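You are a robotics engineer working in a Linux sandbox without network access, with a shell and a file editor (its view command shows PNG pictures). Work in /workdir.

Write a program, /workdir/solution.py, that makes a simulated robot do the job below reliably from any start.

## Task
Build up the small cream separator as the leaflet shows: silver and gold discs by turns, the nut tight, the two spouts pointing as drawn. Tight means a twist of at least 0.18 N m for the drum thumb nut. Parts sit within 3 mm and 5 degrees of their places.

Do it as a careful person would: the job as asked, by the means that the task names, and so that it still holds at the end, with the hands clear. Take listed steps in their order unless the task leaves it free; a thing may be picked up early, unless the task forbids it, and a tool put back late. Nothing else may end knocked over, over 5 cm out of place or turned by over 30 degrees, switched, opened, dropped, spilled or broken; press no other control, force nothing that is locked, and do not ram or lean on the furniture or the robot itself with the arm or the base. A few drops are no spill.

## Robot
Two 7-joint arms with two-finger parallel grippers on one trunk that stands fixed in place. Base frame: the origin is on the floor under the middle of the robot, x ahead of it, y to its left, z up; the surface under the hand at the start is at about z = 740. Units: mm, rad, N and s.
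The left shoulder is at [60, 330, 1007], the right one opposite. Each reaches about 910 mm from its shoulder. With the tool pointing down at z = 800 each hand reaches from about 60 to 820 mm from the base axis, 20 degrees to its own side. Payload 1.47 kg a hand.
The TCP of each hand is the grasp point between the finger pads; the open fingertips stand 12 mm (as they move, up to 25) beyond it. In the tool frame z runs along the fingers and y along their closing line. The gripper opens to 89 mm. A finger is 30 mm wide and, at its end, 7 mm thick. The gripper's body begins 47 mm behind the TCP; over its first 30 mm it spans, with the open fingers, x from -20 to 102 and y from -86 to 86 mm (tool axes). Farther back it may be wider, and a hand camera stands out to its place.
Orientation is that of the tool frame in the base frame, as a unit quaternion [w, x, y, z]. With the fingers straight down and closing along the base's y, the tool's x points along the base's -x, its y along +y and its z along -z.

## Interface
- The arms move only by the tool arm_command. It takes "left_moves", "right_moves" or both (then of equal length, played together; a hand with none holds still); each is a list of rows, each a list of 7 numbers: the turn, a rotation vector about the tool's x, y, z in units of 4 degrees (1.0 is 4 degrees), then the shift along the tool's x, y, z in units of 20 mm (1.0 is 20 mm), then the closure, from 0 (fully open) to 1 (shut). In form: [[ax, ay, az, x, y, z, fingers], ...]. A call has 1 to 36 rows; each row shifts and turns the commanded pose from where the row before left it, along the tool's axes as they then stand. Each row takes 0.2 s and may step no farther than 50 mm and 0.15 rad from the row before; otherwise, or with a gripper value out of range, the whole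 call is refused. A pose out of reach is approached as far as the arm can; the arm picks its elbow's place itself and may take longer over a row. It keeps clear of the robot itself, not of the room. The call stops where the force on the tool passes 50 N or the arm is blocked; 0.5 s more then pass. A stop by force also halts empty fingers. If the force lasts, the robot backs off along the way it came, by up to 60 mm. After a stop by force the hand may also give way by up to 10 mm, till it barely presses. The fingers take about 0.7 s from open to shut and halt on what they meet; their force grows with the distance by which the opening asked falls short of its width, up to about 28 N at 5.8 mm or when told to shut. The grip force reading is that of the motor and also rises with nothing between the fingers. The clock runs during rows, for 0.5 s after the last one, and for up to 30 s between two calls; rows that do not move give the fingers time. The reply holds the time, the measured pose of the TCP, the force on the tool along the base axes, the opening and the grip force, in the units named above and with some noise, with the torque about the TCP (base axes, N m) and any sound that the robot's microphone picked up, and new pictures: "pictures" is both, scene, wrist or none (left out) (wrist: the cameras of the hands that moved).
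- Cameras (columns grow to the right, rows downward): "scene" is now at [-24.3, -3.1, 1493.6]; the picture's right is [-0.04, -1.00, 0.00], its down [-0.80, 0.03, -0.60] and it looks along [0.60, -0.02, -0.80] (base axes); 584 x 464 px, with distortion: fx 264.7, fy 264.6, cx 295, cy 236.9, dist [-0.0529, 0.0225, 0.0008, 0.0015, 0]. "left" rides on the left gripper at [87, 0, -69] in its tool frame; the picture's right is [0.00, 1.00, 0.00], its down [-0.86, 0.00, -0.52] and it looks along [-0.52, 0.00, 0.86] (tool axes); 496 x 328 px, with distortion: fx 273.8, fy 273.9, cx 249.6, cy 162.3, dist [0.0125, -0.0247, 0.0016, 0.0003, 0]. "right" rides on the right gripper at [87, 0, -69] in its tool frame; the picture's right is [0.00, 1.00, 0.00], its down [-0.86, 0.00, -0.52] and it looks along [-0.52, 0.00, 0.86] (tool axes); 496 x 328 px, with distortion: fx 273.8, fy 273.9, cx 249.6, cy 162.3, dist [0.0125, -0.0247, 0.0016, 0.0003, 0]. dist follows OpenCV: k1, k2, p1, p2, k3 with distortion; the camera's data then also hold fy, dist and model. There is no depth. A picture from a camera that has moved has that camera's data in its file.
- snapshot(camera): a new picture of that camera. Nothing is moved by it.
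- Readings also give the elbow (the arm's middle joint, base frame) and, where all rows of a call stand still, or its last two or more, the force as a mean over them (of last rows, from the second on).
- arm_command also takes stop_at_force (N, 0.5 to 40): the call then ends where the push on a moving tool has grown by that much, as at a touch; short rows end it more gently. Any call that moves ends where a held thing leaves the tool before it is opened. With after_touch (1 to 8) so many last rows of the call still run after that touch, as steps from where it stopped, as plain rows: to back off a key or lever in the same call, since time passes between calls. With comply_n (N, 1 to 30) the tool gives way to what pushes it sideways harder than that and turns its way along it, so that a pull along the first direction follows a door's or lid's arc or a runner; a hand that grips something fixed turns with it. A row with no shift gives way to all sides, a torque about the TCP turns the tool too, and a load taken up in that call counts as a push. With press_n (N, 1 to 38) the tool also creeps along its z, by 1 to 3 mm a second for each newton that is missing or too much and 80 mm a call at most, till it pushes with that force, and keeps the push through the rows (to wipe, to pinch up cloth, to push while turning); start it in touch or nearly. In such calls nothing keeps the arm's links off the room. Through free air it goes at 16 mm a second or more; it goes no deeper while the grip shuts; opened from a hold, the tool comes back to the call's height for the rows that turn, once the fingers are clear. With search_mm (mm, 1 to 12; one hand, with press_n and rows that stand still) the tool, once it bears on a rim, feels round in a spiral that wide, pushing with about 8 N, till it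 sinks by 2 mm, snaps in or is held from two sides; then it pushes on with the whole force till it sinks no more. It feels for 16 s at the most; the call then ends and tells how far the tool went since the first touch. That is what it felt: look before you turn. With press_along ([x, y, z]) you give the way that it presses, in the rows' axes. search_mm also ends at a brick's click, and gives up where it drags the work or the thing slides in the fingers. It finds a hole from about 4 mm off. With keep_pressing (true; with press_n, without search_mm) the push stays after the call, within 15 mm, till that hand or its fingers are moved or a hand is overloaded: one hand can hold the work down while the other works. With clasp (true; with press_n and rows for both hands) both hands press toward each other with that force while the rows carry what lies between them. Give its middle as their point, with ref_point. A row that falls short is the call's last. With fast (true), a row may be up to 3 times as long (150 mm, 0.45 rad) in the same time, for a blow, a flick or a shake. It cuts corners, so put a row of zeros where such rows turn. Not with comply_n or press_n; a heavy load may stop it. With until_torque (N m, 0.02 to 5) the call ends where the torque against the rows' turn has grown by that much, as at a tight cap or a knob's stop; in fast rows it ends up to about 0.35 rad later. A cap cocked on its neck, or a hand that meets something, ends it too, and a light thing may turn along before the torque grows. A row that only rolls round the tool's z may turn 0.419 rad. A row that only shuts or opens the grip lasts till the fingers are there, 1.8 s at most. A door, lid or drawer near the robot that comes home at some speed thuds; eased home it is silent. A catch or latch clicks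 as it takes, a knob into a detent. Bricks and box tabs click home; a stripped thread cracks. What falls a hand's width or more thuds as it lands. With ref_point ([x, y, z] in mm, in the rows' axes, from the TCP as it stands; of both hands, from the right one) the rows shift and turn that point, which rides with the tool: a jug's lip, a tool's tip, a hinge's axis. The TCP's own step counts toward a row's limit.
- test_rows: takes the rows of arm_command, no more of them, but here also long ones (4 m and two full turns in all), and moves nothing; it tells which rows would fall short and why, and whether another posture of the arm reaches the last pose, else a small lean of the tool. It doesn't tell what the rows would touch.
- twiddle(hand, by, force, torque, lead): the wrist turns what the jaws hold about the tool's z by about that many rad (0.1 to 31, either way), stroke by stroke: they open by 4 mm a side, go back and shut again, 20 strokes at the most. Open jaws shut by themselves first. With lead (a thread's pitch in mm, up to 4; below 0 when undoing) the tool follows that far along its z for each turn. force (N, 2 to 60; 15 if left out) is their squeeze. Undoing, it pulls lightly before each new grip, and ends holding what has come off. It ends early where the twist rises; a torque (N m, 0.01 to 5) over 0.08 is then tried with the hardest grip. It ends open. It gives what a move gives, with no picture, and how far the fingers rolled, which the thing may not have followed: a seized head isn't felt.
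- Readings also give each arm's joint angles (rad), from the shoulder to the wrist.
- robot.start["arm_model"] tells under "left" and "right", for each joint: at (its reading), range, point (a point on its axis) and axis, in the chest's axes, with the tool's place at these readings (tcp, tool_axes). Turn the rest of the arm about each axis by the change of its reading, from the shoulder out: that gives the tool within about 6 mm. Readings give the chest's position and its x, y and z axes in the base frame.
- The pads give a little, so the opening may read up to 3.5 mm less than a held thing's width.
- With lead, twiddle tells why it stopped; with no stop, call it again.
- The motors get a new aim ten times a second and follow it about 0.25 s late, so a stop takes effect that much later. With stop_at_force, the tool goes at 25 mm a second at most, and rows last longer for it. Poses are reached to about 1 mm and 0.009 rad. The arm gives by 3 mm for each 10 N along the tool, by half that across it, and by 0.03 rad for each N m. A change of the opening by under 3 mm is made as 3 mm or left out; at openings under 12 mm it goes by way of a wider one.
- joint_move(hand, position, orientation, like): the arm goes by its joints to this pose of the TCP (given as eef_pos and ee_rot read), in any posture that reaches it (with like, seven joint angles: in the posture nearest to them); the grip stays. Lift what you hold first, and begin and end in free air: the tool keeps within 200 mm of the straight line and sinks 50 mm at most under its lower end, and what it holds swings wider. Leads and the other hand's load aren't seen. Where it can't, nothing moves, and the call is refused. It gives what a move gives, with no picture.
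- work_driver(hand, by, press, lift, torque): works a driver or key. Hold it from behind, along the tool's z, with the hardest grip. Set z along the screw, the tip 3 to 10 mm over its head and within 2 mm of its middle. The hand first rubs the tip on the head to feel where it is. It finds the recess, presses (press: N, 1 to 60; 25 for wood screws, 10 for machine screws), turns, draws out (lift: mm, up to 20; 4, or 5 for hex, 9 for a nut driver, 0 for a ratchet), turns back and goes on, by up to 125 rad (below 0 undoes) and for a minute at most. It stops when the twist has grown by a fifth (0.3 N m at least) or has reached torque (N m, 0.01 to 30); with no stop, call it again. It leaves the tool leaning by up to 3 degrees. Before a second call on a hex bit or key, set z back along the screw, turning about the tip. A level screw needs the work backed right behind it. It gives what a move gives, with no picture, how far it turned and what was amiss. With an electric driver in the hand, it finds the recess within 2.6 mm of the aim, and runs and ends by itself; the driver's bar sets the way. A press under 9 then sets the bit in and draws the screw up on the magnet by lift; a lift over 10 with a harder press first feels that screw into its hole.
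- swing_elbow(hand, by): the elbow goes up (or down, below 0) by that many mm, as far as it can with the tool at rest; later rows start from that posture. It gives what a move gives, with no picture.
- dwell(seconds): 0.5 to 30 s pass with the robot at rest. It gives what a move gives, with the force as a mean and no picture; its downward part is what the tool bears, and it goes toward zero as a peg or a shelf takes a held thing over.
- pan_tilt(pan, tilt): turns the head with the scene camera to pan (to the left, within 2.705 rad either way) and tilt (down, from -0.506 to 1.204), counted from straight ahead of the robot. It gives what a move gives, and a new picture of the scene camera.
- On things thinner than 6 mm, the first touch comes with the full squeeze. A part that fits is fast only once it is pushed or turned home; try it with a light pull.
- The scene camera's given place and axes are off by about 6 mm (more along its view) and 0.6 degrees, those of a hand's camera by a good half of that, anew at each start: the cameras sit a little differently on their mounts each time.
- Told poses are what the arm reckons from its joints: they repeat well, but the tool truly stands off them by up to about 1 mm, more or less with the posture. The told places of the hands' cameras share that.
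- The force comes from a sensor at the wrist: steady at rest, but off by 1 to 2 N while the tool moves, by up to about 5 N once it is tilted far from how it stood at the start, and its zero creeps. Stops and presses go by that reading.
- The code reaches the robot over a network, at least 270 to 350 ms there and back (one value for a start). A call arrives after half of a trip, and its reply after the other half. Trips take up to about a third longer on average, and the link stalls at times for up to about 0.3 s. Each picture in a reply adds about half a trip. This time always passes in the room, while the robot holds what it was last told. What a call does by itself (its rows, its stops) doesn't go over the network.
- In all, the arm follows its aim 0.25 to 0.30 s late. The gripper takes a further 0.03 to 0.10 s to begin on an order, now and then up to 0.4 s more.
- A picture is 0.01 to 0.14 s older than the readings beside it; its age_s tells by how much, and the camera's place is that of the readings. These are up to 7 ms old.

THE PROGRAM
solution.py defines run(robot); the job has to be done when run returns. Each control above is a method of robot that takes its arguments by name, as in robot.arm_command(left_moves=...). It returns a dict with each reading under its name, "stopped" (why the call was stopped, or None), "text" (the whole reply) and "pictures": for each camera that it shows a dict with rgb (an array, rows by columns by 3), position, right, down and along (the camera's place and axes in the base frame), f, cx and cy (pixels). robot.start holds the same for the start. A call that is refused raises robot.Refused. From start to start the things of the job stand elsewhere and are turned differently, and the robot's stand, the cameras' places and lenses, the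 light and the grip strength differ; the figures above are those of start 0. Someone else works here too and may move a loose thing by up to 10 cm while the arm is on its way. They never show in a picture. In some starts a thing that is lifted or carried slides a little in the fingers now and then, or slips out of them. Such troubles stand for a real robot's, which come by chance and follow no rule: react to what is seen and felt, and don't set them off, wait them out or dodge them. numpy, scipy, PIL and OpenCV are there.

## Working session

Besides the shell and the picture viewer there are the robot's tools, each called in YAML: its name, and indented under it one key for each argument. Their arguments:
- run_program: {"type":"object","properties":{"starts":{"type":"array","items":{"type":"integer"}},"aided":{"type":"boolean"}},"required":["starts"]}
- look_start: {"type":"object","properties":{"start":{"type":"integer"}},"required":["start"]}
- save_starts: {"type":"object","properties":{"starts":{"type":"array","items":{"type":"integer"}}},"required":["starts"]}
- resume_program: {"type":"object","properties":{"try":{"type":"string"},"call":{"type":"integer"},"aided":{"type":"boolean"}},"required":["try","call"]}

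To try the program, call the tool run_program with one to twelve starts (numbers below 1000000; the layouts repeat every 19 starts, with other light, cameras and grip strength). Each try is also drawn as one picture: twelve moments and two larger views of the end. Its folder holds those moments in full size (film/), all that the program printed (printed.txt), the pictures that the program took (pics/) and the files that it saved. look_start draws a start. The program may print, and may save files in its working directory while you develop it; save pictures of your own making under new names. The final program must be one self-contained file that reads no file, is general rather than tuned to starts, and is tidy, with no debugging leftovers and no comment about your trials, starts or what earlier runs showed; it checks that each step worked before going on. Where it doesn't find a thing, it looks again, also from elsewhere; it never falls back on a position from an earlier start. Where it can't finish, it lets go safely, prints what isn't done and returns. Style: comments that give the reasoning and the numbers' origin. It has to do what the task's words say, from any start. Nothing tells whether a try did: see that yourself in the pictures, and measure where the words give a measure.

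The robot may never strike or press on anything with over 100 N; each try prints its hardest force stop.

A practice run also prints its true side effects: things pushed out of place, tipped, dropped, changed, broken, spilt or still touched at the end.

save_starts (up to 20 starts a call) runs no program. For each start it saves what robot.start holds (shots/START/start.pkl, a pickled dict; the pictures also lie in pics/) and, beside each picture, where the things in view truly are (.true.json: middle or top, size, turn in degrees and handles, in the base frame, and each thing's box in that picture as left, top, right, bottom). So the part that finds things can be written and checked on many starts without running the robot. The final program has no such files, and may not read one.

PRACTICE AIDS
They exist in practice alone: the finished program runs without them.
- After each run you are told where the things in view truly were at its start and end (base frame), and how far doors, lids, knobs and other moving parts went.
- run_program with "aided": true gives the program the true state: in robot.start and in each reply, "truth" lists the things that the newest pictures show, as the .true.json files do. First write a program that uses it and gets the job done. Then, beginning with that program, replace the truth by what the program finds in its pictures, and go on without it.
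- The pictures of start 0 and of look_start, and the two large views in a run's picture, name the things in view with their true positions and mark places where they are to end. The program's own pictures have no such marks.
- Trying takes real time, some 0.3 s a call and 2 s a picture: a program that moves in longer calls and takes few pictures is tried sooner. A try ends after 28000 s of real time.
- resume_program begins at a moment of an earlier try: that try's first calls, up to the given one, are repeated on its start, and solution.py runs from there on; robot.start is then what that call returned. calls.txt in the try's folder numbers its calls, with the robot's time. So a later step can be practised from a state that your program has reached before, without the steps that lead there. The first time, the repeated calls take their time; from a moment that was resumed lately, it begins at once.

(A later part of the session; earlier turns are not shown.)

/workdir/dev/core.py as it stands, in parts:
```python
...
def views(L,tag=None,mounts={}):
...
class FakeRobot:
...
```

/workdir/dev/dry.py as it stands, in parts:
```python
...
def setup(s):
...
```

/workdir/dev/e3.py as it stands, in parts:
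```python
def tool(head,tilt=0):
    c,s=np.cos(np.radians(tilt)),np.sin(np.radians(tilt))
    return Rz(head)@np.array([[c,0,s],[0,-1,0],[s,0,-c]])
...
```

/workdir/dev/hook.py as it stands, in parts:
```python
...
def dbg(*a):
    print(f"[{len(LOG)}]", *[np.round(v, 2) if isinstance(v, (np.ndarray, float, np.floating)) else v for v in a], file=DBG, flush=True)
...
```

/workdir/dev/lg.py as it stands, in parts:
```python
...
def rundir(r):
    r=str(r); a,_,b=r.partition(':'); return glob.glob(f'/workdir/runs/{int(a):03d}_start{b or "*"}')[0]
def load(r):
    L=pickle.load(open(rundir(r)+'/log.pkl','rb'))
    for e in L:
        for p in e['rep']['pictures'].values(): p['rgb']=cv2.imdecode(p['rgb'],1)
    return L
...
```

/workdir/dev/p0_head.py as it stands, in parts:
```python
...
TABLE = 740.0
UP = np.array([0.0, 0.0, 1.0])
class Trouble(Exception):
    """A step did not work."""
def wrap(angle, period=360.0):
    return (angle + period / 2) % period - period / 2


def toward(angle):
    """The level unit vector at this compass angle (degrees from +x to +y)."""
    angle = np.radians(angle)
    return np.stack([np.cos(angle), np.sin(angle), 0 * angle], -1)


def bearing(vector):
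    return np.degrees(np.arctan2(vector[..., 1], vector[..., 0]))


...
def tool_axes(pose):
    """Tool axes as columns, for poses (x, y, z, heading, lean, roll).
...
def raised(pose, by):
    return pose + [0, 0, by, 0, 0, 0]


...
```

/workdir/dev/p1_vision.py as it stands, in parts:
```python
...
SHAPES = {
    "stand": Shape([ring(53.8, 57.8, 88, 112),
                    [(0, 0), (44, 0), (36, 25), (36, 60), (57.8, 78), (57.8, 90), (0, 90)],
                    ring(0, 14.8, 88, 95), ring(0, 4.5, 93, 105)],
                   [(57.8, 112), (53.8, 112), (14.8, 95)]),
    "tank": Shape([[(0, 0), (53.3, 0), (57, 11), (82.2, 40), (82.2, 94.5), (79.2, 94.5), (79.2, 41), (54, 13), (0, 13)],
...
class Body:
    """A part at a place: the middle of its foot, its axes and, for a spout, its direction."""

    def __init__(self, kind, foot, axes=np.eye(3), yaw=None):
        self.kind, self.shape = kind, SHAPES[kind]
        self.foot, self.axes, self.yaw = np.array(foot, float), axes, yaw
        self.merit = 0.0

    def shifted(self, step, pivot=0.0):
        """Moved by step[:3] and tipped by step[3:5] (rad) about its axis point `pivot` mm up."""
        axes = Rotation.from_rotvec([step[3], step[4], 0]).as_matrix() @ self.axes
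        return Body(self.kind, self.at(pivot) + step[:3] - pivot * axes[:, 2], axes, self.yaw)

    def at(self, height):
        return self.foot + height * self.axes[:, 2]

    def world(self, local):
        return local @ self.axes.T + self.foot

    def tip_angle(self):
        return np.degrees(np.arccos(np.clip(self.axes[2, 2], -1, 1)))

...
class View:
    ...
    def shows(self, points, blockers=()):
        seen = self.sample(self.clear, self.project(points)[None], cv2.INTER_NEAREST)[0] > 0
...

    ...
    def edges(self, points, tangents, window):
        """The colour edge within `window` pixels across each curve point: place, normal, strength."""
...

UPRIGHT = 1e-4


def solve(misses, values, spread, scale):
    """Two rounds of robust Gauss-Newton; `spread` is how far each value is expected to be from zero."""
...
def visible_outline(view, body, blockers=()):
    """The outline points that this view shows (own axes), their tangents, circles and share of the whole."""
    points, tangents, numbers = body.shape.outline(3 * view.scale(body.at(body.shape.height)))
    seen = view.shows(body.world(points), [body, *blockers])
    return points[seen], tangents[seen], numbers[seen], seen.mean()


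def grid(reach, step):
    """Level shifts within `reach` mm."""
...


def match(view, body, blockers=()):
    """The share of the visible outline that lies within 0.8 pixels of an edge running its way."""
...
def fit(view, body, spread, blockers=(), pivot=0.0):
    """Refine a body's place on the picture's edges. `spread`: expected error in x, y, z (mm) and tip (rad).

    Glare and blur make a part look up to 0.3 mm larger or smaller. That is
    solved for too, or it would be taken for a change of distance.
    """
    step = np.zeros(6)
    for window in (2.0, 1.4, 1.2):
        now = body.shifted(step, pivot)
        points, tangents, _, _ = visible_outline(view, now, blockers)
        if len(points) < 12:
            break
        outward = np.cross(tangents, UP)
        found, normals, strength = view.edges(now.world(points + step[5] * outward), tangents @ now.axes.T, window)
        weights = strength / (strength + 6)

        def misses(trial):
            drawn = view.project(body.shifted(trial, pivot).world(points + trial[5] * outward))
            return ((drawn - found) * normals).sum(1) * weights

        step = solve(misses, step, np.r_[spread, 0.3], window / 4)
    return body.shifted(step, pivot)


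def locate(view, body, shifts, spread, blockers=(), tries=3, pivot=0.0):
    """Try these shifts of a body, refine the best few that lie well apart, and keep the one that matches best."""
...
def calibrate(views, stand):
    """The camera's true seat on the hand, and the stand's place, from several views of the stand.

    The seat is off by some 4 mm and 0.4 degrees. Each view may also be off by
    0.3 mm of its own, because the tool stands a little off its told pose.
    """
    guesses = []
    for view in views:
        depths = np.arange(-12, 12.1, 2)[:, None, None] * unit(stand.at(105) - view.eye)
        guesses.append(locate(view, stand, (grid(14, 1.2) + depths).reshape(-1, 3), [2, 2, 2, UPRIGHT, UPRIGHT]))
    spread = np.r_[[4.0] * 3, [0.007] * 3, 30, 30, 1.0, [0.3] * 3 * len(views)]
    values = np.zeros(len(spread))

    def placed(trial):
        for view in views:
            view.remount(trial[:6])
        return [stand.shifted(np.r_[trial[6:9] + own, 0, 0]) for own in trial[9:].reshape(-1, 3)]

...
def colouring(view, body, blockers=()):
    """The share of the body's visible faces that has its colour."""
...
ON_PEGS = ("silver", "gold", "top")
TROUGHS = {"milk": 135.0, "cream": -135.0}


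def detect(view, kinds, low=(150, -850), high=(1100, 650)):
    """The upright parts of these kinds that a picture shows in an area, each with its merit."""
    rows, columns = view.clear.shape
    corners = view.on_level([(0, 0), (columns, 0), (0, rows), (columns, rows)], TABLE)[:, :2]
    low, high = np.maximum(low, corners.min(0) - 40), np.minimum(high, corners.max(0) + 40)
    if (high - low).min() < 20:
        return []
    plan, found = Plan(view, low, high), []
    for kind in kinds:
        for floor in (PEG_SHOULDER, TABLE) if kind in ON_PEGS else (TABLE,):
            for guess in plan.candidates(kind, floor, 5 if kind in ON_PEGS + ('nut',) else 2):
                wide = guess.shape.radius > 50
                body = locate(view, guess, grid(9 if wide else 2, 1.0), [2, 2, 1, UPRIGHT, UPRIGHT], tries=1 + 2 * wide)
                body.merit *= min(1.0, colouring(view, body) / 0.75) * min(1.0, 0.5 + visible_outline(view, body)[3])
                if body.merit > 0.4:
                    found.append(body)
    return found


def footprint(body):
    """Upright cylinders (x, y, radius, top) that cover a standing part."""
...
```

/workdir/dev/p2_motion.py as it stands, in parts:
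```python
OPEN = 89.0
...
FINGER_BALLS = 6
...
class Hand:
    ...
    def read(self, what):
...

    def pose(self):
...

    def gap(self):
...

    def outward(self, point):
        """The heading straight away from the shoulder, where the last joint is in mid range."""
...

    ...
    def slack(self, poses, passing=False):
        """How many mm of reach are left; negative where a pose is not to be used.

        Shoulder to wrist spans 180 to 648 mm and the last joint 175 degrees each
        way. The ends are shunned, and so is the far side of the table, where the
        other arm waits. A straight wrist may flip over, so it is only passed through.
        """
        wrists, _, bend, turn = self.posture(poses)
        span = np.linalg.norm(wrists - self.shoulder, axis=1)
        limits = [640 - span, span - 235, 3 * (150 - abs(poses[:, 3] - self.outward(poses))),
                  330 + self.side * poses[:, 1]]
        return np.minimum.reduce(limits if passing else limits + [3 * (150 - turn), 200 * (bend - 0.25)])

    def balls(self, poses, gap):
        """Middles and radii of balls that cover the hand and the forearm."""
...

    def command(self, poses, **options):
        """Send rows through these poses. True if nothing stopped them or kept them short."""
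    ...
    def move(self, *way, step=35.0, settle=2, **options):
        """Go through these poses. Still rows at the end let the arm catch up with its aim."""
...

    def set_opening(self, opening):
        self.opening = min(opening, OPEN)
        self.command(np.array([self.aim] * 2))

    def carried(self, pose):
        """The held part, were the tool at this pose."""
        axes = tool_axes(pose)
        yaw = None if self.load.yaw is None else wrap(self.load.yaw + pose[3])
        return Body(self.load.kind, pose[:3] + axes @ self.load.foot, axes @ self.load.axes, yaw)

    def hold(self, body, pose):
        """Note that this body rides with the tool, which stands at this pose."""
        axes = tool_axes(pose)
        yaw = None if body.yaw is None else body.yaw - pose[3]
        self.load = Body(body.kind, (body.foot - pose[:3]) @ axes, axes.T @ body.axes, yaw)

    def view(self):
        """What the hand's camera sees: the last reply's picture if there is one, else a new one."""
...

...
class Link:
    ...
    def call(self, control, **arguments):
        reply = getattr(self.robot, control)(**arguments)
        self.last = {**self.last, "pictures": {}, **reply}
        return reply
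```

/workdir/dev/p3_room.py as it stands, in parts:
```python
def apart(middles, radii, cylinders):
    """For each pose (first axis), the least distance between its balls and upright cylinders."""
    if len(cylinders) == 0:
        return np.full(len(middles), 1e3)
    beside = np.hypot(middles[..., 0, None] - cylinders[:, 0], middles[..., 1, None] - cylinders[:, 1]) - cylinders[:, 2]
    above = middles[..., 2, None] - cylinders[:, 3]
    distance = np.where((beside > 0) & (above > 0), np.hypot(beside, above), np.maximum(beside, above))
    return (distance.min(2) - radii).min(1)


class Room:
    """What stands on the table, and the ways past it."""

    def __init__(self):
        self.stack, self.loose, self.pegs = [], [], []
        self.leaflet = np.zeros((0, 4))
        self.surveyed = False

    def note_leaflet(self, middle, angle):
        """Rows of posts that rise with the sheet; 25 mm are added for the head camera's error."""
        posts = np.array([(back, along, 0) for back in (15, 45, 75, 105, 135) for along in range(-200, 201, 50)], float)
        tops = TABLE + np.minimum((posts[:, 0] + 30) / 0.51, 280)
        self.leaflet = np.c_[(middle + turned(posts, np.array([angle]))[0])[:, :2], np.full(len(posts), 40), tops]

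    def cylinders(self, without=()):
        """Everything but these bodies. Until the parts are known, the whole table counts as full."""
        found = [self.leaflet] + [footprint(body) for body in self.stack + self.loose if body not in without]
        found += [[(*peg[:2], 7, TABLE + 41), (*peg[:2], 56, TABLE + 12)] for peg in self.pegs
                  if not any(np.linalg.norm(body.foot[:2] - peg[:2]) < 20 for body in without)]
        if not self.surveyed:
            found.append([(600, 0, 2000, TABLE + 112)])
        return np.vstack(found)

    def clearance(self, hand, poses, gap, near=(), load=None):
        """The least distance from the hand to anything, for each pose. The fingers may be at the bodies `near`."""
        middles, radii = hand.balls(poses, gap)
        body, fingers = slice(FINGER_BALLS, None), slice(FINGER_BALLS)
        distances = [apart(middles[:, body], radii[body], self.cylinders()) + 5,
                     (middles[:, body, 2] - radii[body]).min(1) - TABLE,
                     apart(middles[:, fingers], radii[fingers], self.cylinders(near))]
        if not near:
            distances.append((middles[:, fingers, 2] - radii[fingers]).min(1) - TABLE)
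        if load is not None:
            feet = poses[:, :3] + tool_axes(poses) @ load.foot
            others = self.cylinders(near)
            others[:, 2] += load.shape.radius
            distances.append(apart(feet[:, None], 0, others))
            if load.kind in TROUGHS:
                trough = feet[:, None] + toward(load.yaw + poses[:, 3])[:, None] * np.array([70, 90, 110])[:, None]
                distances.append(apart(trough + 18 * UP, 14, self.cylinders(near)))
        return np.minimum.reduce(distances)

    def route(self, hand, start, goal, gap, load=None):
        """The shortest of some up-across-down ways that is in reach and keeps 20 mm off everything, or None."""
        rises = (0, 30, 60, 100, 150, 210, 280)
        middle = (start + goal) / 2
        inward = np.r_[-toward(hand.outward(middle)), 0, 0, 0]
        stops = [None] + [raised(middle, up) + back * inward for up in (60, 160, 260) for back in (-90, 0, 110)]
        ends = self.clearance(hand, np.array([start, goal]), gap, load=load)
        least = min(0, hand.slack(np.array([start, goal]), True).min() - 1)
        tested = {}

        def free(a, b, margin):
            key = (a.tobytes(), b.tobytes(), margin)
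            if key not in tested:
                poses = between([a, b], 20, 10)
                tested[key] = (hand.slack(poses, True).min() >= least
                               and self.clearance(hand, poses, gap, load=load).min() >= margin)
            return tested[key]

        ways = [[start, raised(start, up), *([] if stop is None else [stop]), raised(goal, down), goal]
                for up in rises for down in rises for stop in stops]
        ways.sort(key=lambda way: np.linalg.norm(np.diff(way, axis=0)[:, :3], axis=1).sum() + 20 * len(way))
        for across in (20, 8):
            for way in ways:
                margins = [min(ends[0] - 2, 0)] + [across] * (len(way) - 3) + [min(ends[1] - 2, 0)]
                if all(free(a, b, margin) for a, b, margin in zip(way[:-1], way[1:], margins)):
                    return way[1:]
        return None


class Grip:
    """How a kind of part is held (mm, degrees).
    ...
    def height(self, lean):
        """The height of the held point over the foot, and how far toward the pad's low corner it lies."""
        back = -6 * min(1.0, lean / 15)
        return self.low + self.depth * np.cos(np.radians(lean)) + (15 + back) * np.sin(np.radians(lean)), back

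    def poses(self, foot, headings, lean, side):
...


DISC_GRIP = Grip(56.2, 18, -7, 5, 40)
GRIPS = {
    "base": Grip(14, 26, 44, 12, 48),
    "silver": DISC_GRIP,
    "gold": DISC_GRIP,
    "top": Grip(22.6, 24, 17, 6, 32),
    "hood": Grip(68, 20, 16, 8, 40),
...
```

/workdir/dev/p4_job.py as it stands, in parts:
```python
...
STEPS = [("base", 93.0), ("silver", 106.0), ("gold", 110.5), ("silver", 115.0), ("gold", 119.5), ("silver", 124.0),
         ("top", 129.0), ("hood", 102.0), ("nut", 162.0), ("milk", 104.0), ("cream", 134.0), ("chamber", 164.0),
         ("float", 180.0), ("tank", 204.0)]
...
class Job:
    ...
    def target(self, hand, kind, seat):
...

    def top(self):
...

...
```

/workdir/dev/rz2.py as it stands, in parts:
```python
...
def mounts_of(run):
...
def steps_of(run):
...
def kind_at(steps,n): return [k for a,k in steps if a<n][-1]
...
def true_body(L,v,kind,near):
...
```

```bash
cd /workdir/dev; python3 - <<'E'
s=open('p1_vision.py').read()
s=s.replace('''    """A part at a place: the middle of its foot, its axes and, for a spout, its direction."""

    def __init__(self, kind, foot, axes=np.eye(3), yaw=None):
        self.kind, self.shape = kind, SHAPES[kind]
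        self.foot, self.axes, self.yaw = np.array(foot, float), axes, yaw
        self.merit = 0.0
''','''    """A part at a place: the middle of its foot, its axes and, where it matters, its turn.

    Glare and blur make a part look up to 0.3 mm larger or smaller. That is its
    swell, which would otherwise be taken for a change of distance.
    """

    def __init__(self, kind, foot, axes=np.eye(3), yaw=None, swell=0.0):
        self.kind, self.shape = kind, SHAPES[kind]
        self.foot, self.axes, self.yaw, self.swell = np.array(foot, float), axes, yaw, swell
        self.merit = 0.0
''')
s=s.replace("pivot * axes[:, 2], axes, self.yaw)","pivot * axes[:, 2], axes, self.yaw, self.swell)")
s=s.replace('''    seen = view.shows(body.world(points), [body, *blockers])
    return points[seen], tangents[seen]''','''    seen = view.shows(body.world(points), [body, *blockers])
    points = points + body.swell * np.cross(tangents, UP)
    return points[seen], tangents[seen]''')
s=s.replace('''    """Refine a body's place on the picture's edges. `spread`: expected error in x, y, z (mm) and tip (rad).

    Glare and blur make a part look up to 0.3 mm larger or smaller. That is
    solved for too, or it would be taken for a change of distance.
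    """
''','''    """Refine a body's place on the picture's edges. `spread`: the doubt in x, y, z, both tips (rad) and swell."""
''')
s=s.replace('''        step = solve(misses, step, np.r_[spread, 0.3], window / 4)
    return body.shifted(step, pivot)
''','''        step = solve(misses, step, np.array(spread), window / 4)
    body = body.shifted(step, pivot)
    body.swell += step[5]
    return body
''')
s=s.replace("UPRIGHT = 1e-4\n","FIXED = 1e-4\nSTANDING = (2, 2, 0.5, FIXED, FIXED, 0.3)\n")
s=s.replace("[2, 2, 2, UPRIGHT, UPRIGHT]","(2, 2, 2, FIXED, FIXED, FIXED)").replace("[2, 2, 1, UPRIGHT, UPRIGHT]","STANDING")
open('p1_vision.py','w').write(s)
s=open('p2_motion.py').read()
s=s.replace("axes @ self.load.axes, yaw)","axes @ self.load.axes, yaw, self.load.swell)").replace("axes.T @ body.axes, yaw)","axes.T @ body.axes, yaw, body.swell)")
open('p2_motion.py','w').write(s)
E
grep -n UPRIGHT p1_vision.py
cat > inh.py <<'E'
from rz2 import *
np.set_printoptions(precision=1,suppress=True)
R={}
for run in sys.argv[1:]:
    L=load(run); M=mounts_of(run); S=steps_of(run); job=Job(FakeRobot(0)); H={h.name:h for h in job.hands}
    V=[v for v in views(L,None,M) if L[v.n-1]['tag'] in('shut','lift','hover','place') and v.cam!='scene']
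    for v in V:
        tag=L[v.n-1]['tag']; k=kind_at(S,v.n); h=H[v.cam]; A=tool_axes(v.tool)
        if v.gap<2: continue
        if tag=='shut':
            tb=true_body(L,v,k,v.tool[:3]+A[:,2]*20); tb.foot[2]=762 if k in ON_PEGS else 740
            a=locate(v,tb,grid(3,1),(1,1,.02,FIXED,FIXED,.3)); h.hold(a,v.tool); off=(tb.foot-a.foot)@A
            f=fit(v,a,(1,1,1,.04,.04,FIXED),pivot=GRIPS[k].height(v.tool[4])[0]); bias=(f.foot-a.foot)@A
            R.setdefault(k,[]).append(f"\n  {run} m{a.merit:.2f} sw{a.swell:.2f} b{bias[[0,2]]}"); cnt=0
        elif cnt<3:
            cnt+=1
            e=h.carried(v.tool); tb=true_body(L,v,k,e.at(e.shape.height/2))
            f=locate(v,e,grid(6,1)@A[:,[0,2,1]].T,(1,1,1,.04,.04,FIXED),pivot=GRIPS[k].height(v.tool[4])[0])
            d=(f.foot-e.foot)@A; t=(tb.foot-e.foot)@A-off if tb else np.zeros(3)
            R[k].append(f"|{d} t{f.tip_angle():.1f} m{f.merit:.2f}"+(f" TRUE{t}" if np.abs(t).max()>1.9 else ''))
for k,r in R.items(): print(k,*r[:4*4 if k in('silver','gold') else 99])
E
python3 inh.py 10:3 10:7 10:9 10:2
```

```text
base 
  10:3 m0.89 sw-0.26 b[-0.2  0.1] |[-0.6 -0.2  0.5] t0.2 m0.92 |[-0.2 -0.3  0.2] t0.7 m0.92 |[-0.2 -0.   0. ] t0.9 m0.93 
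  10:7 m0.85 sw-0.35 b[-0.2  0.2] |[-0.5  0.1  0.5] t0.5 m0.86 |[-0.7 -0.  -0.2] t0.6 m0.80 |[-0.6 -0.3 -0.2] t1.0 m0.88 
  10:9 m0.72 sw-0.18 b[-0.3  0.2] |[-0.2  0.4  0.2] t0.7 m0.90 |[0.1 0.7 0.3] t0.4 m0.90 |[-0.   0.6  0.4] t0.2 m0.90 
  10:2 m0.89 sw-0.02 b[ 0.2 -0.1] |[0.1 0.2 0.1] t0.3 m0.86 |[ 0.2 -0.   0. ] t0.1 m0.90 |[-0.   0.1 -0. ] t0.2 m0.90
silver 
  10:3 m0.92 sw-0.08 b[-0.1  0.1] |[-0.4 -0.   0. ] t0.5 m0.87 |[-0.2 -0.   0.1] t0.4 m0.94 |[-0.5 -0.1  0.2] t0.3 m0.97 
  10:3 m0.88 sw-0.04 b[-0.   0.1] |[-0.2 -0.3  0.5] t0.8 m0.91 |[-0.1  0.  -0. ] t0.1 m0.96 |[ 0.  -0.1  0.2] t0.3 m0.99 
  10:3 m0.94 sw-0.14 b[-0.   0.1] |[-0.5  0.2  0.6] t0.6 m0.85 |[-0.4  0.5 -0. ] t0.3 m0.84 |[-0.2  0.3 -0.1] t0.1 m0.91 
  10:7 m0.90 sw-0.12 b[-0.3  0.2] |[-0.6  0.1  0.4] t1.0 m0.90 |[-0.2  0.2 -0. ] t0.3 m0.85 |[-1.  -0.1  0.4] t0.4 m0.90
gold 
  10:3 m0.98 sw-0.10 b[-0.1  0.1] |[-0.5  0.2  0.4] t0.3 m0.87 |[-0.6  0.1  0.3] t0.3 m0.92 |[-0.2 -0.1 -0.1] t0.6 m0.93 
  10:3 m0.93 sw0.01 b[0.1 0. ] |[-0.5 -0.5  0. ] t0.7 m0.91 |[ 1.1 -0.8 -1. ] t1.6 m0.50 |[-0.3 -0.9  0.1] t1.1 m0.64 
  10:7 m0.83 sw0.19 b[ 0.3 -0.2] |[ 0.2 -0.7  0.2] t1.6 m0.92 |[ 0.1 -0.7  0.7] t0.3 m0.93 |[ 0.  -0.4  0. ] t0.6 m0.93 
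  10:7 m0.88 sw0.22 b[ 0.5 -0.4] |[ 0.8 -0.  -0.4] t0.5 m0.93 |[ 0.5  0.  -0.2] t0.7 m0.94 |[ 0.5 -0.3 -0.1] t0.5 m0.96
top 
  10:3 m0.95 sw0.06 b[-0.   0.1] |[ 0.2 -0.1 -0.8] t0.9 m0.83 |[0.1 0.  0.4] t1.7 m0.92 |[ 0.4 -0.  -0.1] t1.0 m0.90 
  10:7 m0.98 sw0.11 b[0.1 0. ] |[0.3 0.1 0.1] t0.8 m0.85 |[ 0.8  0.5 -0.7] t0.3 m0.83 |[ 0.6  0.3 -1. ] t0.7 m0.81 
  10:9 m0.98 sw-0.01 b[-0.   0.2] |[-0.1 -0.3 -0.1] t1.0 m0.80 |[0.2 0.2 0.1] t1.3 m0.87 |[ 0.3  0.1 -1.5] t0.5 m0.88 
  10:2 m0.97 sw0.10 b[0.1 0. ] |[ 1.  -0.5 -0.5] t0.2 m0.95 |[ 0.  -0.4  0.5] t1.1 m0.89 |[ 0.5 -0.6  0.2] t0.5 m0.94
hood 
  10:3 m1.00 sw-0.08 b[ 0.5 -0.2] |[ 0.4 -0.5 -0. ] t0.5 m1.00 |[ 0.4 -0.6 -0. ] t0.6 m1.00 |[ 0.5 -0.4 -0. ] t0.2 m1.00 
  10:7 m1.00 sw-0.12 b[0.4 0. ] |[ 0.4 -0.1  0. ] t0.6 m1.00 |[ 0.7  0.1 -0.3] t0.2 m1.00 |[ 0.4  0.2 -0.2] t0.2 m1.00 
  10:9 m0.91 sw-0.05 b[ 0.3 -0.2] |[ 0.2  0.4 -0.2] t0.2 m0.92 
  10:2 m0.70 sw0.20 b[ 1.  -0.1] |[ 0.9  0.2 -0. ] t0.6 m0.89 |[0.9 0.2 0.1] t0.7 m0.92 |[ 0.9 -0.   0. ] t1.0 m0.91
nut 
  10:3 m1.00 sw0.04 b[-0.1 -0. ] |[-0.1  0.1 -0.2] t0.3 m1.00 |[-0.8 -0.   0.9] t0.4 m1.00 |[-0.8  0.2  0.9] t1.1 m1.00 
  10:7 m0.99 sw-0.00 b[ 0.1 -0.1] |[-1.1  0.1  0.7] t0.8 m0.99 |[-1.   0.7  0.7] t0.9 m0.99 |[-0.8  0.5  0.9] t1.0 m1.00 
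  10:2 m1.00 sw0.17 b[ 0. -0.]
milk 
  10:3 m0.79 sw-0.20 b[0.  0.1] |[-0.1  0.1  0.1] t0.2 m0.90 |[0.1 0.4 0.4] t0.7 m0.88 TRUE[-0.8 -1.1  2.4] |[-0.1  0.5  0.3] t0.2 m0.87 
  10:7 m0.85 sw-0.19 b[-0.   0.1] |[ 0.1 -0.2  0.2] t0.2 m0.90 |[ 0.  -0.8  0.5] t0.3 m0.91 |[ 0.3 -0.2  0.7] t0.4 m0.92 
  10:2 m0.94 sw0.17 b[ 0.1 -0.1] |[0.2 0.3 0.3] t0.1 m0.95 |[1.  0.1 0.1] t0.3 m0.93 |[0.9 0.2 0. ] t0.3 m0.94
cream 
  10:3 m0.91 sw-0.17 b[-0.   0.2] |[-0.1  0.   0.2] t0.1 m0.95 |[-0.1 -0.1  0.3] t0.3 m0.95 |[-0.5  0.   0.2] t0.3 m0.94 
  10:7 m0.70 sw0.23 b[-0.5  0.6] |[-0.6 -0.3  1.2] t0.6 m0.97 |[-0.1  0.   1.6] t0.3 m0.95 |[ 0.1 -0.4  1.4] t0.2 m0.94 
  10:2 m0.97 sw0.22 b[-0.  0.] |[-0.1  0.2  0.1] t0.1 m0.96 |[-0.8  0.4  0.2] t0.4 m0.93 |[-0.5  0.4 -0.2] t0.3 m0.93
chamber 
  10:3 m0.94 sw-0.26 b[-0.   0.1] |[0.3 0.1 0.3] t0.2 m0.93 |[ 0.1 -0.3  0.6] t0.1 m0.94 |[-0.  -0.2  0.7] t0.5 m0.91 
  10:7 m0.90 sw-0.30 b[-0.1  0.2] |[-0.1 -0.   0.1] t0.0 m0.84 |[-0.2 -0.  -0.2] t0.5 m0.80 |[-0.2  0.1 -0. ] t0.5 m0.83 
  10:2 m0.91 sw0.18 b[-0.2  0.2] |[-0.1  0.4  0.2] t0.6 m0.94 |[-0.2 -0.   0.7] t0.2 m0.92 |[ 0.1 -0.1  0.7] t0.3 m0.91
float 
  10:3 m0.74 sw-0.14 b[-0.3  0.2] |[-0.3 -0.1  0.3] t0.6 m0.59 |[ 0.4  0.3 -0.7] t0.8 m0.72 |[ 0.4  0.3 -0.7] t0.2 m0.72 
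  10:7 m0.96 sw-0.20 b[-0.2  0.2] |[-1.8  0.4  2.1] t1.3 m0.86 |[-2.  -0.   1.7] t0.8 m0.87 |[-2.1  0.6  2.1] t0.4 m0.89 
  10:2 m0.74 sw-0.02 b[-0.1  0. ] |[-1.8 -0.3  2.1] t1.1 m0.69 |[-1.9  0.1  2. ] t2.6 m0.75 |[-0.3 -0.3  0.3] t0.6 m0.57
tank 
  10:3 m0.94 sw-0.00 b[-0.  -0.2] |[-0.2  0.2  0. ] t0.3 m0.97 |[-0.1  0.6  0.4] t0.5 m0.89 |[0.  0.1 0.5] t0.2 m0.89 
  10:7 m0.51 sw-0.43 b[-0.6  0.1] |[-0.6  0.4  0.3] t0.5 m0.73 |[-1.   0.  -0.1] t0.1 m0.73 |[-0.4  0.2  0.1] t0.6 m0.76 
  10:2 m0.66 sw-0.16 b[-0.9 -0.3] |[-0.5 -0.3 -0.3] t0.6 m0.87 |[-0.3 -0.1  0. ] t0.5 m0.80 |[-0.1  0.  -0. ] t0.2 m0.83
```

```bash
cd /workdir/dev; cat > why.py <<'E'
from dry import *
s,n=int(sys.argv[1]),int(sys.argv[2])
job=setup(s); room=job.room
for kind,seat in STEPS[:n]:
    room.loose.remove(next(b for b in room.loose if b.kind==kind)); room.stack.append(job.target(None,kind,seat))
kind,seat=STEPS[n]; grip=GRIPS[kind]; target=job.target(None,kind,max(seat,120)); lift=max(job.top()+22-target.foot[2],30)
print(np.round(room.leaflet[[0,8]]),room.stack[0].foot)
for body in [b for b in room.loose if b.kind==kind]:
  for h in job.hands:
    for lean in (0,8,16,24,32):
        o=[]
        for b,near,rise,gap in((body,[body],65,grip.opening),(target,room.stack,lift,grip.width+12)):
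            P=grip.poses(b.foot,h.outward(b.foot)+np.arange(-140.,141,10),lean,0)
            sl=np.minimum(h.slack(P),h.slack(raised(P,rise))); cl=np.minimum(room.clearance(h,P,gap,near),room.clearance(h,raised(P,30),gap,near))
            o+=[round(sl.max()), round(cl[sl>3].max(),1) if (sl>3).any() else None]
        print(body.foot,h.name,lean,*o)
E
python3 why.py 11 2; python3 why.py 12 12
```

```text
[[ 700. -524.   40.  828.]
 [ 644. -128.   40.  828.]] [450. -50. 740.]
[261. 351. 762.] left 0 -108 None 110 13.0
[261. 351. 762.] left 8 -79 None 116 14.4
[261. 351. 762.] left 16 -48 None 117 15.7
[261. 351. 762.] left 24 -23 None 114 19.1
[261. 351. 762.] left 32 -19 None 109 23.8
[261. 351. 762.] right 0 -21 None 100 13.0
[261. 351. 762.] right 8 -20 None 107 14.4
[261. 351. 762.] right 16 -21 None 109 15.7
[261. 351. 762.] right 24 -20 None 107 19.1
[261. 351. 762.] right 32 -17 None 102 23.8
[379. 193. 762.] left 0 36 6.4 110 13.0
[379. 193. 762.] left 8 52 9.6 116 14.4
[379. 193. 762.] left 16 60 10.2 117 15.7
[379. 193. 762.] left 24 53 10.6 114 19.1
[379. 193. 762.] left 32 38 10.7 109 23.8
[379. 193. 762.] right 0 97 6.4 100 13.0
[379. 193. 762.] right 8 96 9.8 107 14.4
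[379. 193. 762.] right 16 97 12.6 109 15.7
[379. 193. 762.] right 24 104 12.9 107 19.1
[379. 193. 762.] right 32 102 13.1 102 23.8
[[ 787. -617.   40.  828.]
 [ 773. -218.   40.  828.]] [ 550. -100.  740.]
[ 711. -324.  740.] left 0 -211 None 13 18.5
[ 711. -324.  740.] left 8 -177 None 48 20.1
[ 711. -324.  740.] left 16 -144 None 83 20.9
[ 711. -324.  740.] left 24 -111 None 93 20.7
[ 711. -324.  740.] left 32 -84 None 99 19.6
[ 711. -324.  740.] right 0 59 -4.8 113 18.5
[ 711. -324.  740.] right 8 85 -3.5 124 20.1
[ 711. -324.  740.] right 16 86 -6.5 123 20.9
[ 711. -324.  740.] right 24 86 -0.7 126 20.7
[ 711. -324.  740.] right 32 90 0.3 128 19.6
```

```bash
cd /workdir/dev; cat > gd.py <<'E'
from rz2 import *
np.set_printoptions(precision=2,suppress=True)
SE=[("base", 95.0), ("silver", 105.5), ("gold", 110.3), ("silver", 115.0), ("gold", 119.8), ("silver", 124.5),("top", 129.3), ("hood", 103.0), ("nut", 163.0), ("milk", 104.0), ("cream", 134.0), ("chamber", 164.0),("float", 183.0), ("tank", 201.0)]
R=[];C=[]
for run in sys.argv[1:]:
    s=int(run.split(':')[1]); L=load(run); M=mounts_of(run); S=steps_of(run); job=Job(FakeRobot(0)); H={h.name:h for h in job.hands}
    cen={m[1]:np.array(m[2].split(),float) for l in open(rundir(run)+'/dbg.txt') for m in [re.match(r'\[\d+\] cal (\w+) \d+ \[.*?\] \[.*?\] \[(.*?)\]',l)] if m}
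    ts=np.r_[STAND[s%19],740.]
    for v in views(L,None,M):
        tag=L[v.n-1]['tag']
        if tag not in('shut','hover','place','check'): continue
        i=sum(a<v.n for a,_ in S)-1; k,seat=SE[i]; h=H[v.cam]; A=tool_axes(v.tool)
        stack=[Body('stand',cen[v.cam])]+[Body(a,cen[v.cam]+b*UP) for a,b in SE[:i]]
        rim=[b for b in stack if b.shape.radius>50][-1]
        if tag=='check':
            t=Body(k,cen[v.cam]+seat*UP); wide=[b for b in stack if b.shape.radius>50]
            sh=(np.arange(-14,14.1)[:,None]*UP)
            if t.shape.radius>50:
                f=locate(v,t,(grid(3,1)+sh[:,None]).reshape(-1,3),(1,1,2,.02,.02,.3)); d=f.foot-t.foot
            else:
                ref=locate(v,rim,grid(3,1),(1,1,1,FIXED,FIXED,.3),[t]); t.foot+=ref.foot-rim.foot
                f=locate(v,t,sh,(.03,.03,3,.02,.02,.3),wide+stack[1:2]*(0<i<8)); d=f.foot-t.foot
            C.append((k,d[2],f.tip_angle(),f.merit,colouring(v,f,wide))); continue
        if v.gap<2: continue
        if tag=='shut':
            tb=true_body(L,v,k,v.tool[:3]+A[:,2]*20); tb.foot[2]=762 if k in ON_PEGS else 740
            a=locate(v,tb,grid(3,1),(1,1,.02,FIXED,FIXED,.3)); h.hold(a,v.tool); cnt=0
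        elif cnt<2:
            cnt+=1; e=h.carried(v.tool); tb=true_body(L,v,k,e.at(e.shape.height/2))
            g=locate(v,rim,grid(3,1),(1,1,.02,FIXED,FIXED,.3),[e]+[b for b in stack if b is not rim])
            g2=locate(v,rim,grid(3,1),(1,1,1,FIXED,FIXED,.1),[e]+[b for b in stack if b is not rim])
            if tb and k not in TROUGHS: R.append(np.r_[(tb.foot-e.foot)[:2],(ts-cen[v.cam])[:2],(ts-g.foot)[:2],(ts-g2.foot)[:2],g.merit,i])
R=np.array(R); ok=R[:,8]>.6; print(len(R),ok.sum(),np.unique(R[~ok,9],return_counts=True))
for n,c in(('cal',2),('guide',4),('guide z',6)): d=(R[:,:2]-R[:,c:c+2])[ok]; print(n,np.sqrt((d**2).mean()),np.sort(np.linalg.norm(d,axis=1))[-5:])
for k in SHAPES:
    X=np.array([c[1:] for c in C if c[0]==k])
    if len(X): print(k,'dz',X[:,0],'tip',X[:,1].max().round(1),'merit',X[:,2].min().round(2),'col',X[:,3].min().round(2))
E
python3 gd.py 10:3 10:7 10:9 10:2 10:1
```

```text
92 85 (array([11., 13.]), array([1, 6]))
cal 0.6629234428785455 [1.66 1.72 1.76 2.02 2.14]
guide 0.7002606791535816 [1.62 1.66 1.66 1.86 2.43]
guide z 0.7038717548409841 [1.63 1.69 1.84 2.01 2.38]
tank dz [ 0.92 -0.1   0.51] tip 0.4 merit 0.83 col 0.93
milk dz [0.88 0.5  0.18] tip 0.4 merit 0.84 col 0.97
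cream dz [0.27 0.16 0.52] tip 0.2 merit 0.95 col 1.0
chamber dz [0.25 0.54 0.65] tip 0.2 merit 0.93 col 0.99
hood dz [-0.97  0.42  0.1 ] tip 1.0 merit 0.86 col 1.0
base dz [-0.33 -0.62 -0.44 -0.54 -0.22] tip 0.5 merit 0.89 col 0.98
top dz [ 1.11 -0.83 -0.21 -0.96] tip 0.9 merit 0.78 col 0.87
silver dz [-0.06 -1.5   0.34 -2.71 -1.53  1.58 -1.39  0.74  0.08  0.12  1.18  0.77 -1.04  1.62] tip 1.4 merit 0.7 col 0.89
gold dz [ 0.61 -0.5  -1.15 -1.04 -2.99  1.54 -1.6  -0.23 -0.48] tip 1.5 merit 0.74 col 0.74
float dz [-0.45 -3.02 -3.3 ] tip 1.5 merit 0.79 col 1.0
nut dz [ 0.28  0.34 -0.73] tip 0.3 merit 0.48 col 0.0
```

```bash
cd /workdir/dev; cp p4_job.py old_p4.txt; python3 - <<'E'
s=open('p2_motion.py').read()
s=s.replace("330 + self.side * poses[:, 1]]","380 + self.side * poses[:, 1]]")
s=s.replace('''    def set_opening(self, opening):
        self.opening = min(opening, OPEN)
        self.command(np.array([self.aim] * 2))
''','''    def must_move(self, *way, **options):
        if not self.move(*way, **options):
            raise Trouble(f"the {self.name} hand stopped short ({self.link.last['stopped'] or 'out of reach'})")

    def set_opening(self, opening, **options):
        self.opening = float(np.clip(opening, 0, OPEN))
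        self.command(np.array([self.aim] * 2), **options)

    def holding(self):
        """Whether the fingers still stand on a part, short of the opening asked."""
        return self.load is not None and self.gap() > self.opening + 2.5
''')
s=s.replace('''        reply = getattr(self.robot, control)(**arguments)
''','''        try:
            reply = getattr(self.robot, control)(**arguments)
        except self.robot.Refused as refusal:
            raise Trouble(f"{control} was refused ({refusal})") from refusal
''')
open('p2_motion.py','w').write(s)

s=open('p3_room.py').read()
a=s.index("class Room:"); b=s.index("    def route(")
s=s[:a]+'''class Room:
    """What stands on the table, and the ways past it."""

    def __init__(self):
        self.stack, self.loose, self.pegs = [], [], []
        self.leaflet = None
        self.all_known = False

    def cylinders(self, without=()):
        """Everything but these bodies. While a part is missing, the whole table counts as full to the tank's height."""
        found = [footprint(body) for body in self.stack + self.loose if body not in without]
        found += [[(*peg[:2], 7, TABLE + 41), (*peg[:2], 56, TABLE + 12)] for peg in self.pegs
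                  if not any(np.linalg.norm(body.foot[:2] - peg[:2]) < 20 for body in without)]
        return np.vstack(found + [(600, 0, 2000, 0 if self.all_known else TABLE + 112)])

    def off_leaflet(self, points):
        """From these points to the leaning sheet or what is behind it, less 25 mm for the head camera's error."""
        middle, angle = self.leaflet
        back, along, up = np.moveaxis((points - middle) @ np.array([toward(angle), toward(angle + 90), UP]).T, -1, 0)
        return np.linalg.norm(np.maximum([0.454 * up - 0.891 * back, abs(along) - 210, up - 265], 0), axis=0) - 25

    def clearance(self, hand, poses, gap, near=(), load=None):
        """The least distance from the hand to anything, for each pose. The fingers may be at the bodies `near`."""
        middles, radii = hand.balls(poses, gap)
        body, fingers = slice(FINGER_BALLS, None), slice(FINGER_BALLS)
        distances = [apart(middles[:, body], radii[body], self.cylinders()) + 5,
                     (middles[:, body, 2] - radii[body]).min(1) - TABLE,
                     apart(middles[:, fingers], radii[fingers], self.cylinders(near)),
                     (self.off_leaflet(middles) - radii).min(1)]
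        if not near:
            distances.append((middles[:, fingers, 2] - radii[fingers]).min(1) - TABLE)
        if load is not None:
            feet, others = poses[:, :3] + tool_axes(poses) @ load.foot, self.cylinders(near)
            distances += [apart(feet[:, None], 0, others + [0, 0, load.shape.radius, 0]),
                          self.off_leaflet(feet) - load.shape.radius]
            if load.kind in TROUGHS:
                trough = feet[:, None] + toward(load.yaw + poses[:, 3])[:, None] * np.array([70, 90, 110])[:, None]
                distances += [apart(trough + 18 * UP, 14, others), self.off_leaflet(trough).min(1) - 14]
        return np.minimum.reduce(distances)

    def free_places(self, body, ground):
        """Where a part could be set down, the nearest first.

        A disc needs an empty peg. For the others, any point midway between two
        places where things have stood (`ground`) is sure to be on the table.
        """
        if body.kind in ON_PEGS:
            places = [peg for peg in self.pegs if all(np.linalg.norm(peg - one.foot) > 50 for one in self.loose)]
        else:
            middles = (np.array(ground)[:, None, :2] + np.array(ground)[:, :2]).reshape(-1, 2) / 2
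            middles = np.unique(np.round(middles / 20) * 20, axis=0)
            middles = np.c_[middles, np.full(len(middles), TABLE)]
            room = np.minimum(apart(middles[:, None] - 100 * UP, 0, self.cylinders([body])[:-1]),
                              self.off_leaflet(middles))
            places = middles[room > (125 if body.kind in TROUGHS else body.shape.radius) + 30]
        return sorted(places, key=lambda place: np.linalg.norm(place - body.foot))

'''+s[b:]
s=s.replace('''    if len(cylinders) == 0:
        return np.full(len(middles), 1e3)
''','')
s=s.replace('''        back = -6 * min(1.0, lean / 15)
        return self.low + self.depth * np.cos(np.radians(lean)) + (15 + back) * np.sin(np.radians(lean)), back
''','''        back, angle = -6 * np.clip(lean / 15, -1, 1), np.radians(abs(lean))
        return self.low + self.depth * np.cos(angle) + (15 - abs(back)) * np.sin(angle), back
''')
a=s.index("DISC_GRIP = ")
s=s[:a]+'''DISC_GRIP = Grip(56, 18, -7, 5, 40)
GRIPS = {
    "base": Grip(14, 26, 44, 12, 48),
    "silver": DISC_GRIP,
    "gold": DISC_GRIP,
    "top": Grip(22.4, 24, 17.5, 6, 32),
    "hood": Grip(67.6, 21, 16, 8, 40),
    "nut": Grip(26.4, 22, 3, 5, 40),
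    "milk": Grip(5, 19, 24, 8, 32, 54.3),
    "cream": Grip(5, 19, 24, 8, 32, 54.3),
    "chamber": Grip(5, 19, 29, 8, 32, 54.3),
    "float": Grip(13.6, 22, 12.5, 6, 32),
    "tank": Grip(23.6, 30, 83, 10, 52),
}
LEANS = (0, 8, 16, 24, 32, 40, 46, 52, -8, -16, -24)
LOOK_RISE = 65


class Transfer:
    """One hand's way to take a part and to set it down at a target, over which it first rises by `lift`."""

    def __init__(self, hand, body, pick, target, place, lift, cost):
        self.hand, self.body, self.pick = hand, body, pick
        self.target, self.place, self.lift, self.cost = target, place, lift, cost


def plan_transfer(room, hands, body, target, lift, upright=False, least=1.0):
    """The easiest transfer of a body to the place of `target` that keeps `least` mm off everything; or None.

    The tool keeps its lean, so the part stays upright. If the target has a yaw,
    the part has to end at it, give or take the turns after which it repeats.
    """
    grip, options = GRIPS[body.kind], []
    stack = room.stack if np.linalg.norm(target.foot[:2] - room.stack[0].foot[:2]) < 20 else [target]
    source = room.stack + [body] if np.linalg.norm(body.foot[:2] - room.stack[0].foot[:2]) < 60 else [body]

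    def costs(hand, poses, rise, gap, near):
        slack = np.minimum(hand.slack(poses), hand.slack(raised(poses, rise)))
        cost = np.full(len(poses), np.inf)
        good = slack > 3
        if good.any():
            clear = np.minimum.reduce([room.clearance(hand, raised(poses[good], up), gap, near) for up in (0, 30)])
            cost[good] = np.where(clear > least, 0.08 * abs(poses[good, 3] - hand.outward(poses[good]))
                                  + 0.04 * np.maximum(-hand.side * poses[good, 1], 0)
                                  - 0.25 * np.minimum(slack[good], 35) - 2.0 * np.minimum(clear, 10), np.inf)
        return cost

    for hand in hands:
        headings = hand.outward(body.foot) + np.arange(-140.0, 141, 10)
        ends, allowed = hand.outward(target.foot) + np.arange(-140.0, 141, 10), True
        if target.yaw is not None:
            turn = target.yaw - body.yaw
            ends += wrap(headings[0] + turn - ends[0], 10)
            allowed = abs(wrap(ends - headings[:, None] - turn, PERIODS[body.kind])) < 1
        for lean in [lean for lean in LEANS if abs(lean) <= (0 if upright else grip.lean)]:
            for side in (-1, 1) if grip.aside else (0,):
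                picks, places = grip.poses(body.foot, headings, lean, side), grip.poses(target.foot, ends, lean, side)
                first = costs(hand, picks, LOOK_RISE, grip.opening, source)
                if body.kind in TROUGHS:
                    first[abs(wrap(headings + 90 * side - body.yaw + 180)) < 40] = np.inf
                if not np.isfinite(first).any():
                    continue
                total = first[:, None] + costs(hand, places, lift, grip.width + 12, stack)
                total = np.where(allowed, total + 0.02 * abs(ends - headings[:, None]) + max(0.6 * lean, -lean), np.inf)
                i, j = np.unravel_index(total.argmin(), total.shape)
                if np.isfinite(total[i, j]):
                    options.append(Transfer(hand, body, picks[i], target, places[j], lift, total[i, j]))
    return min(options, key=lambda option: option.cost, default=None)
'''
open('p3_room.py','w').write(s)
s=open('p1_vision.py').read()
s=s.replace('''TROUGHS = {"milk": 135.0, "cream": -135.0}
''','''# The leaflet's top view draws the spouts at these angles from the crank.
TROUGHS = {"milk": 135.0, "cream": -135.0}
PERIODS = {"base": 90.0, "milk": 360.0, "cream": 360.0}
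''')
open('p1_vision.py','w').write(s)
E
python3 - <<'E'
import sys; sys.path.insert(0,'/workdir/dev')
import glob,numpy as np
for f in sorted(glob.glob('/workdir/dev/p[0-3]_*.py')): exec(open(f).read())
p=GRIPS['milk'].poses(np.zeros(3),np.array([20.]),0,1); print(p, bearing(p[0]))
E
```

```text
[[-18.57169378  51.02530931  48.75629213  20.           0.
    0.        ]] 110.0
```

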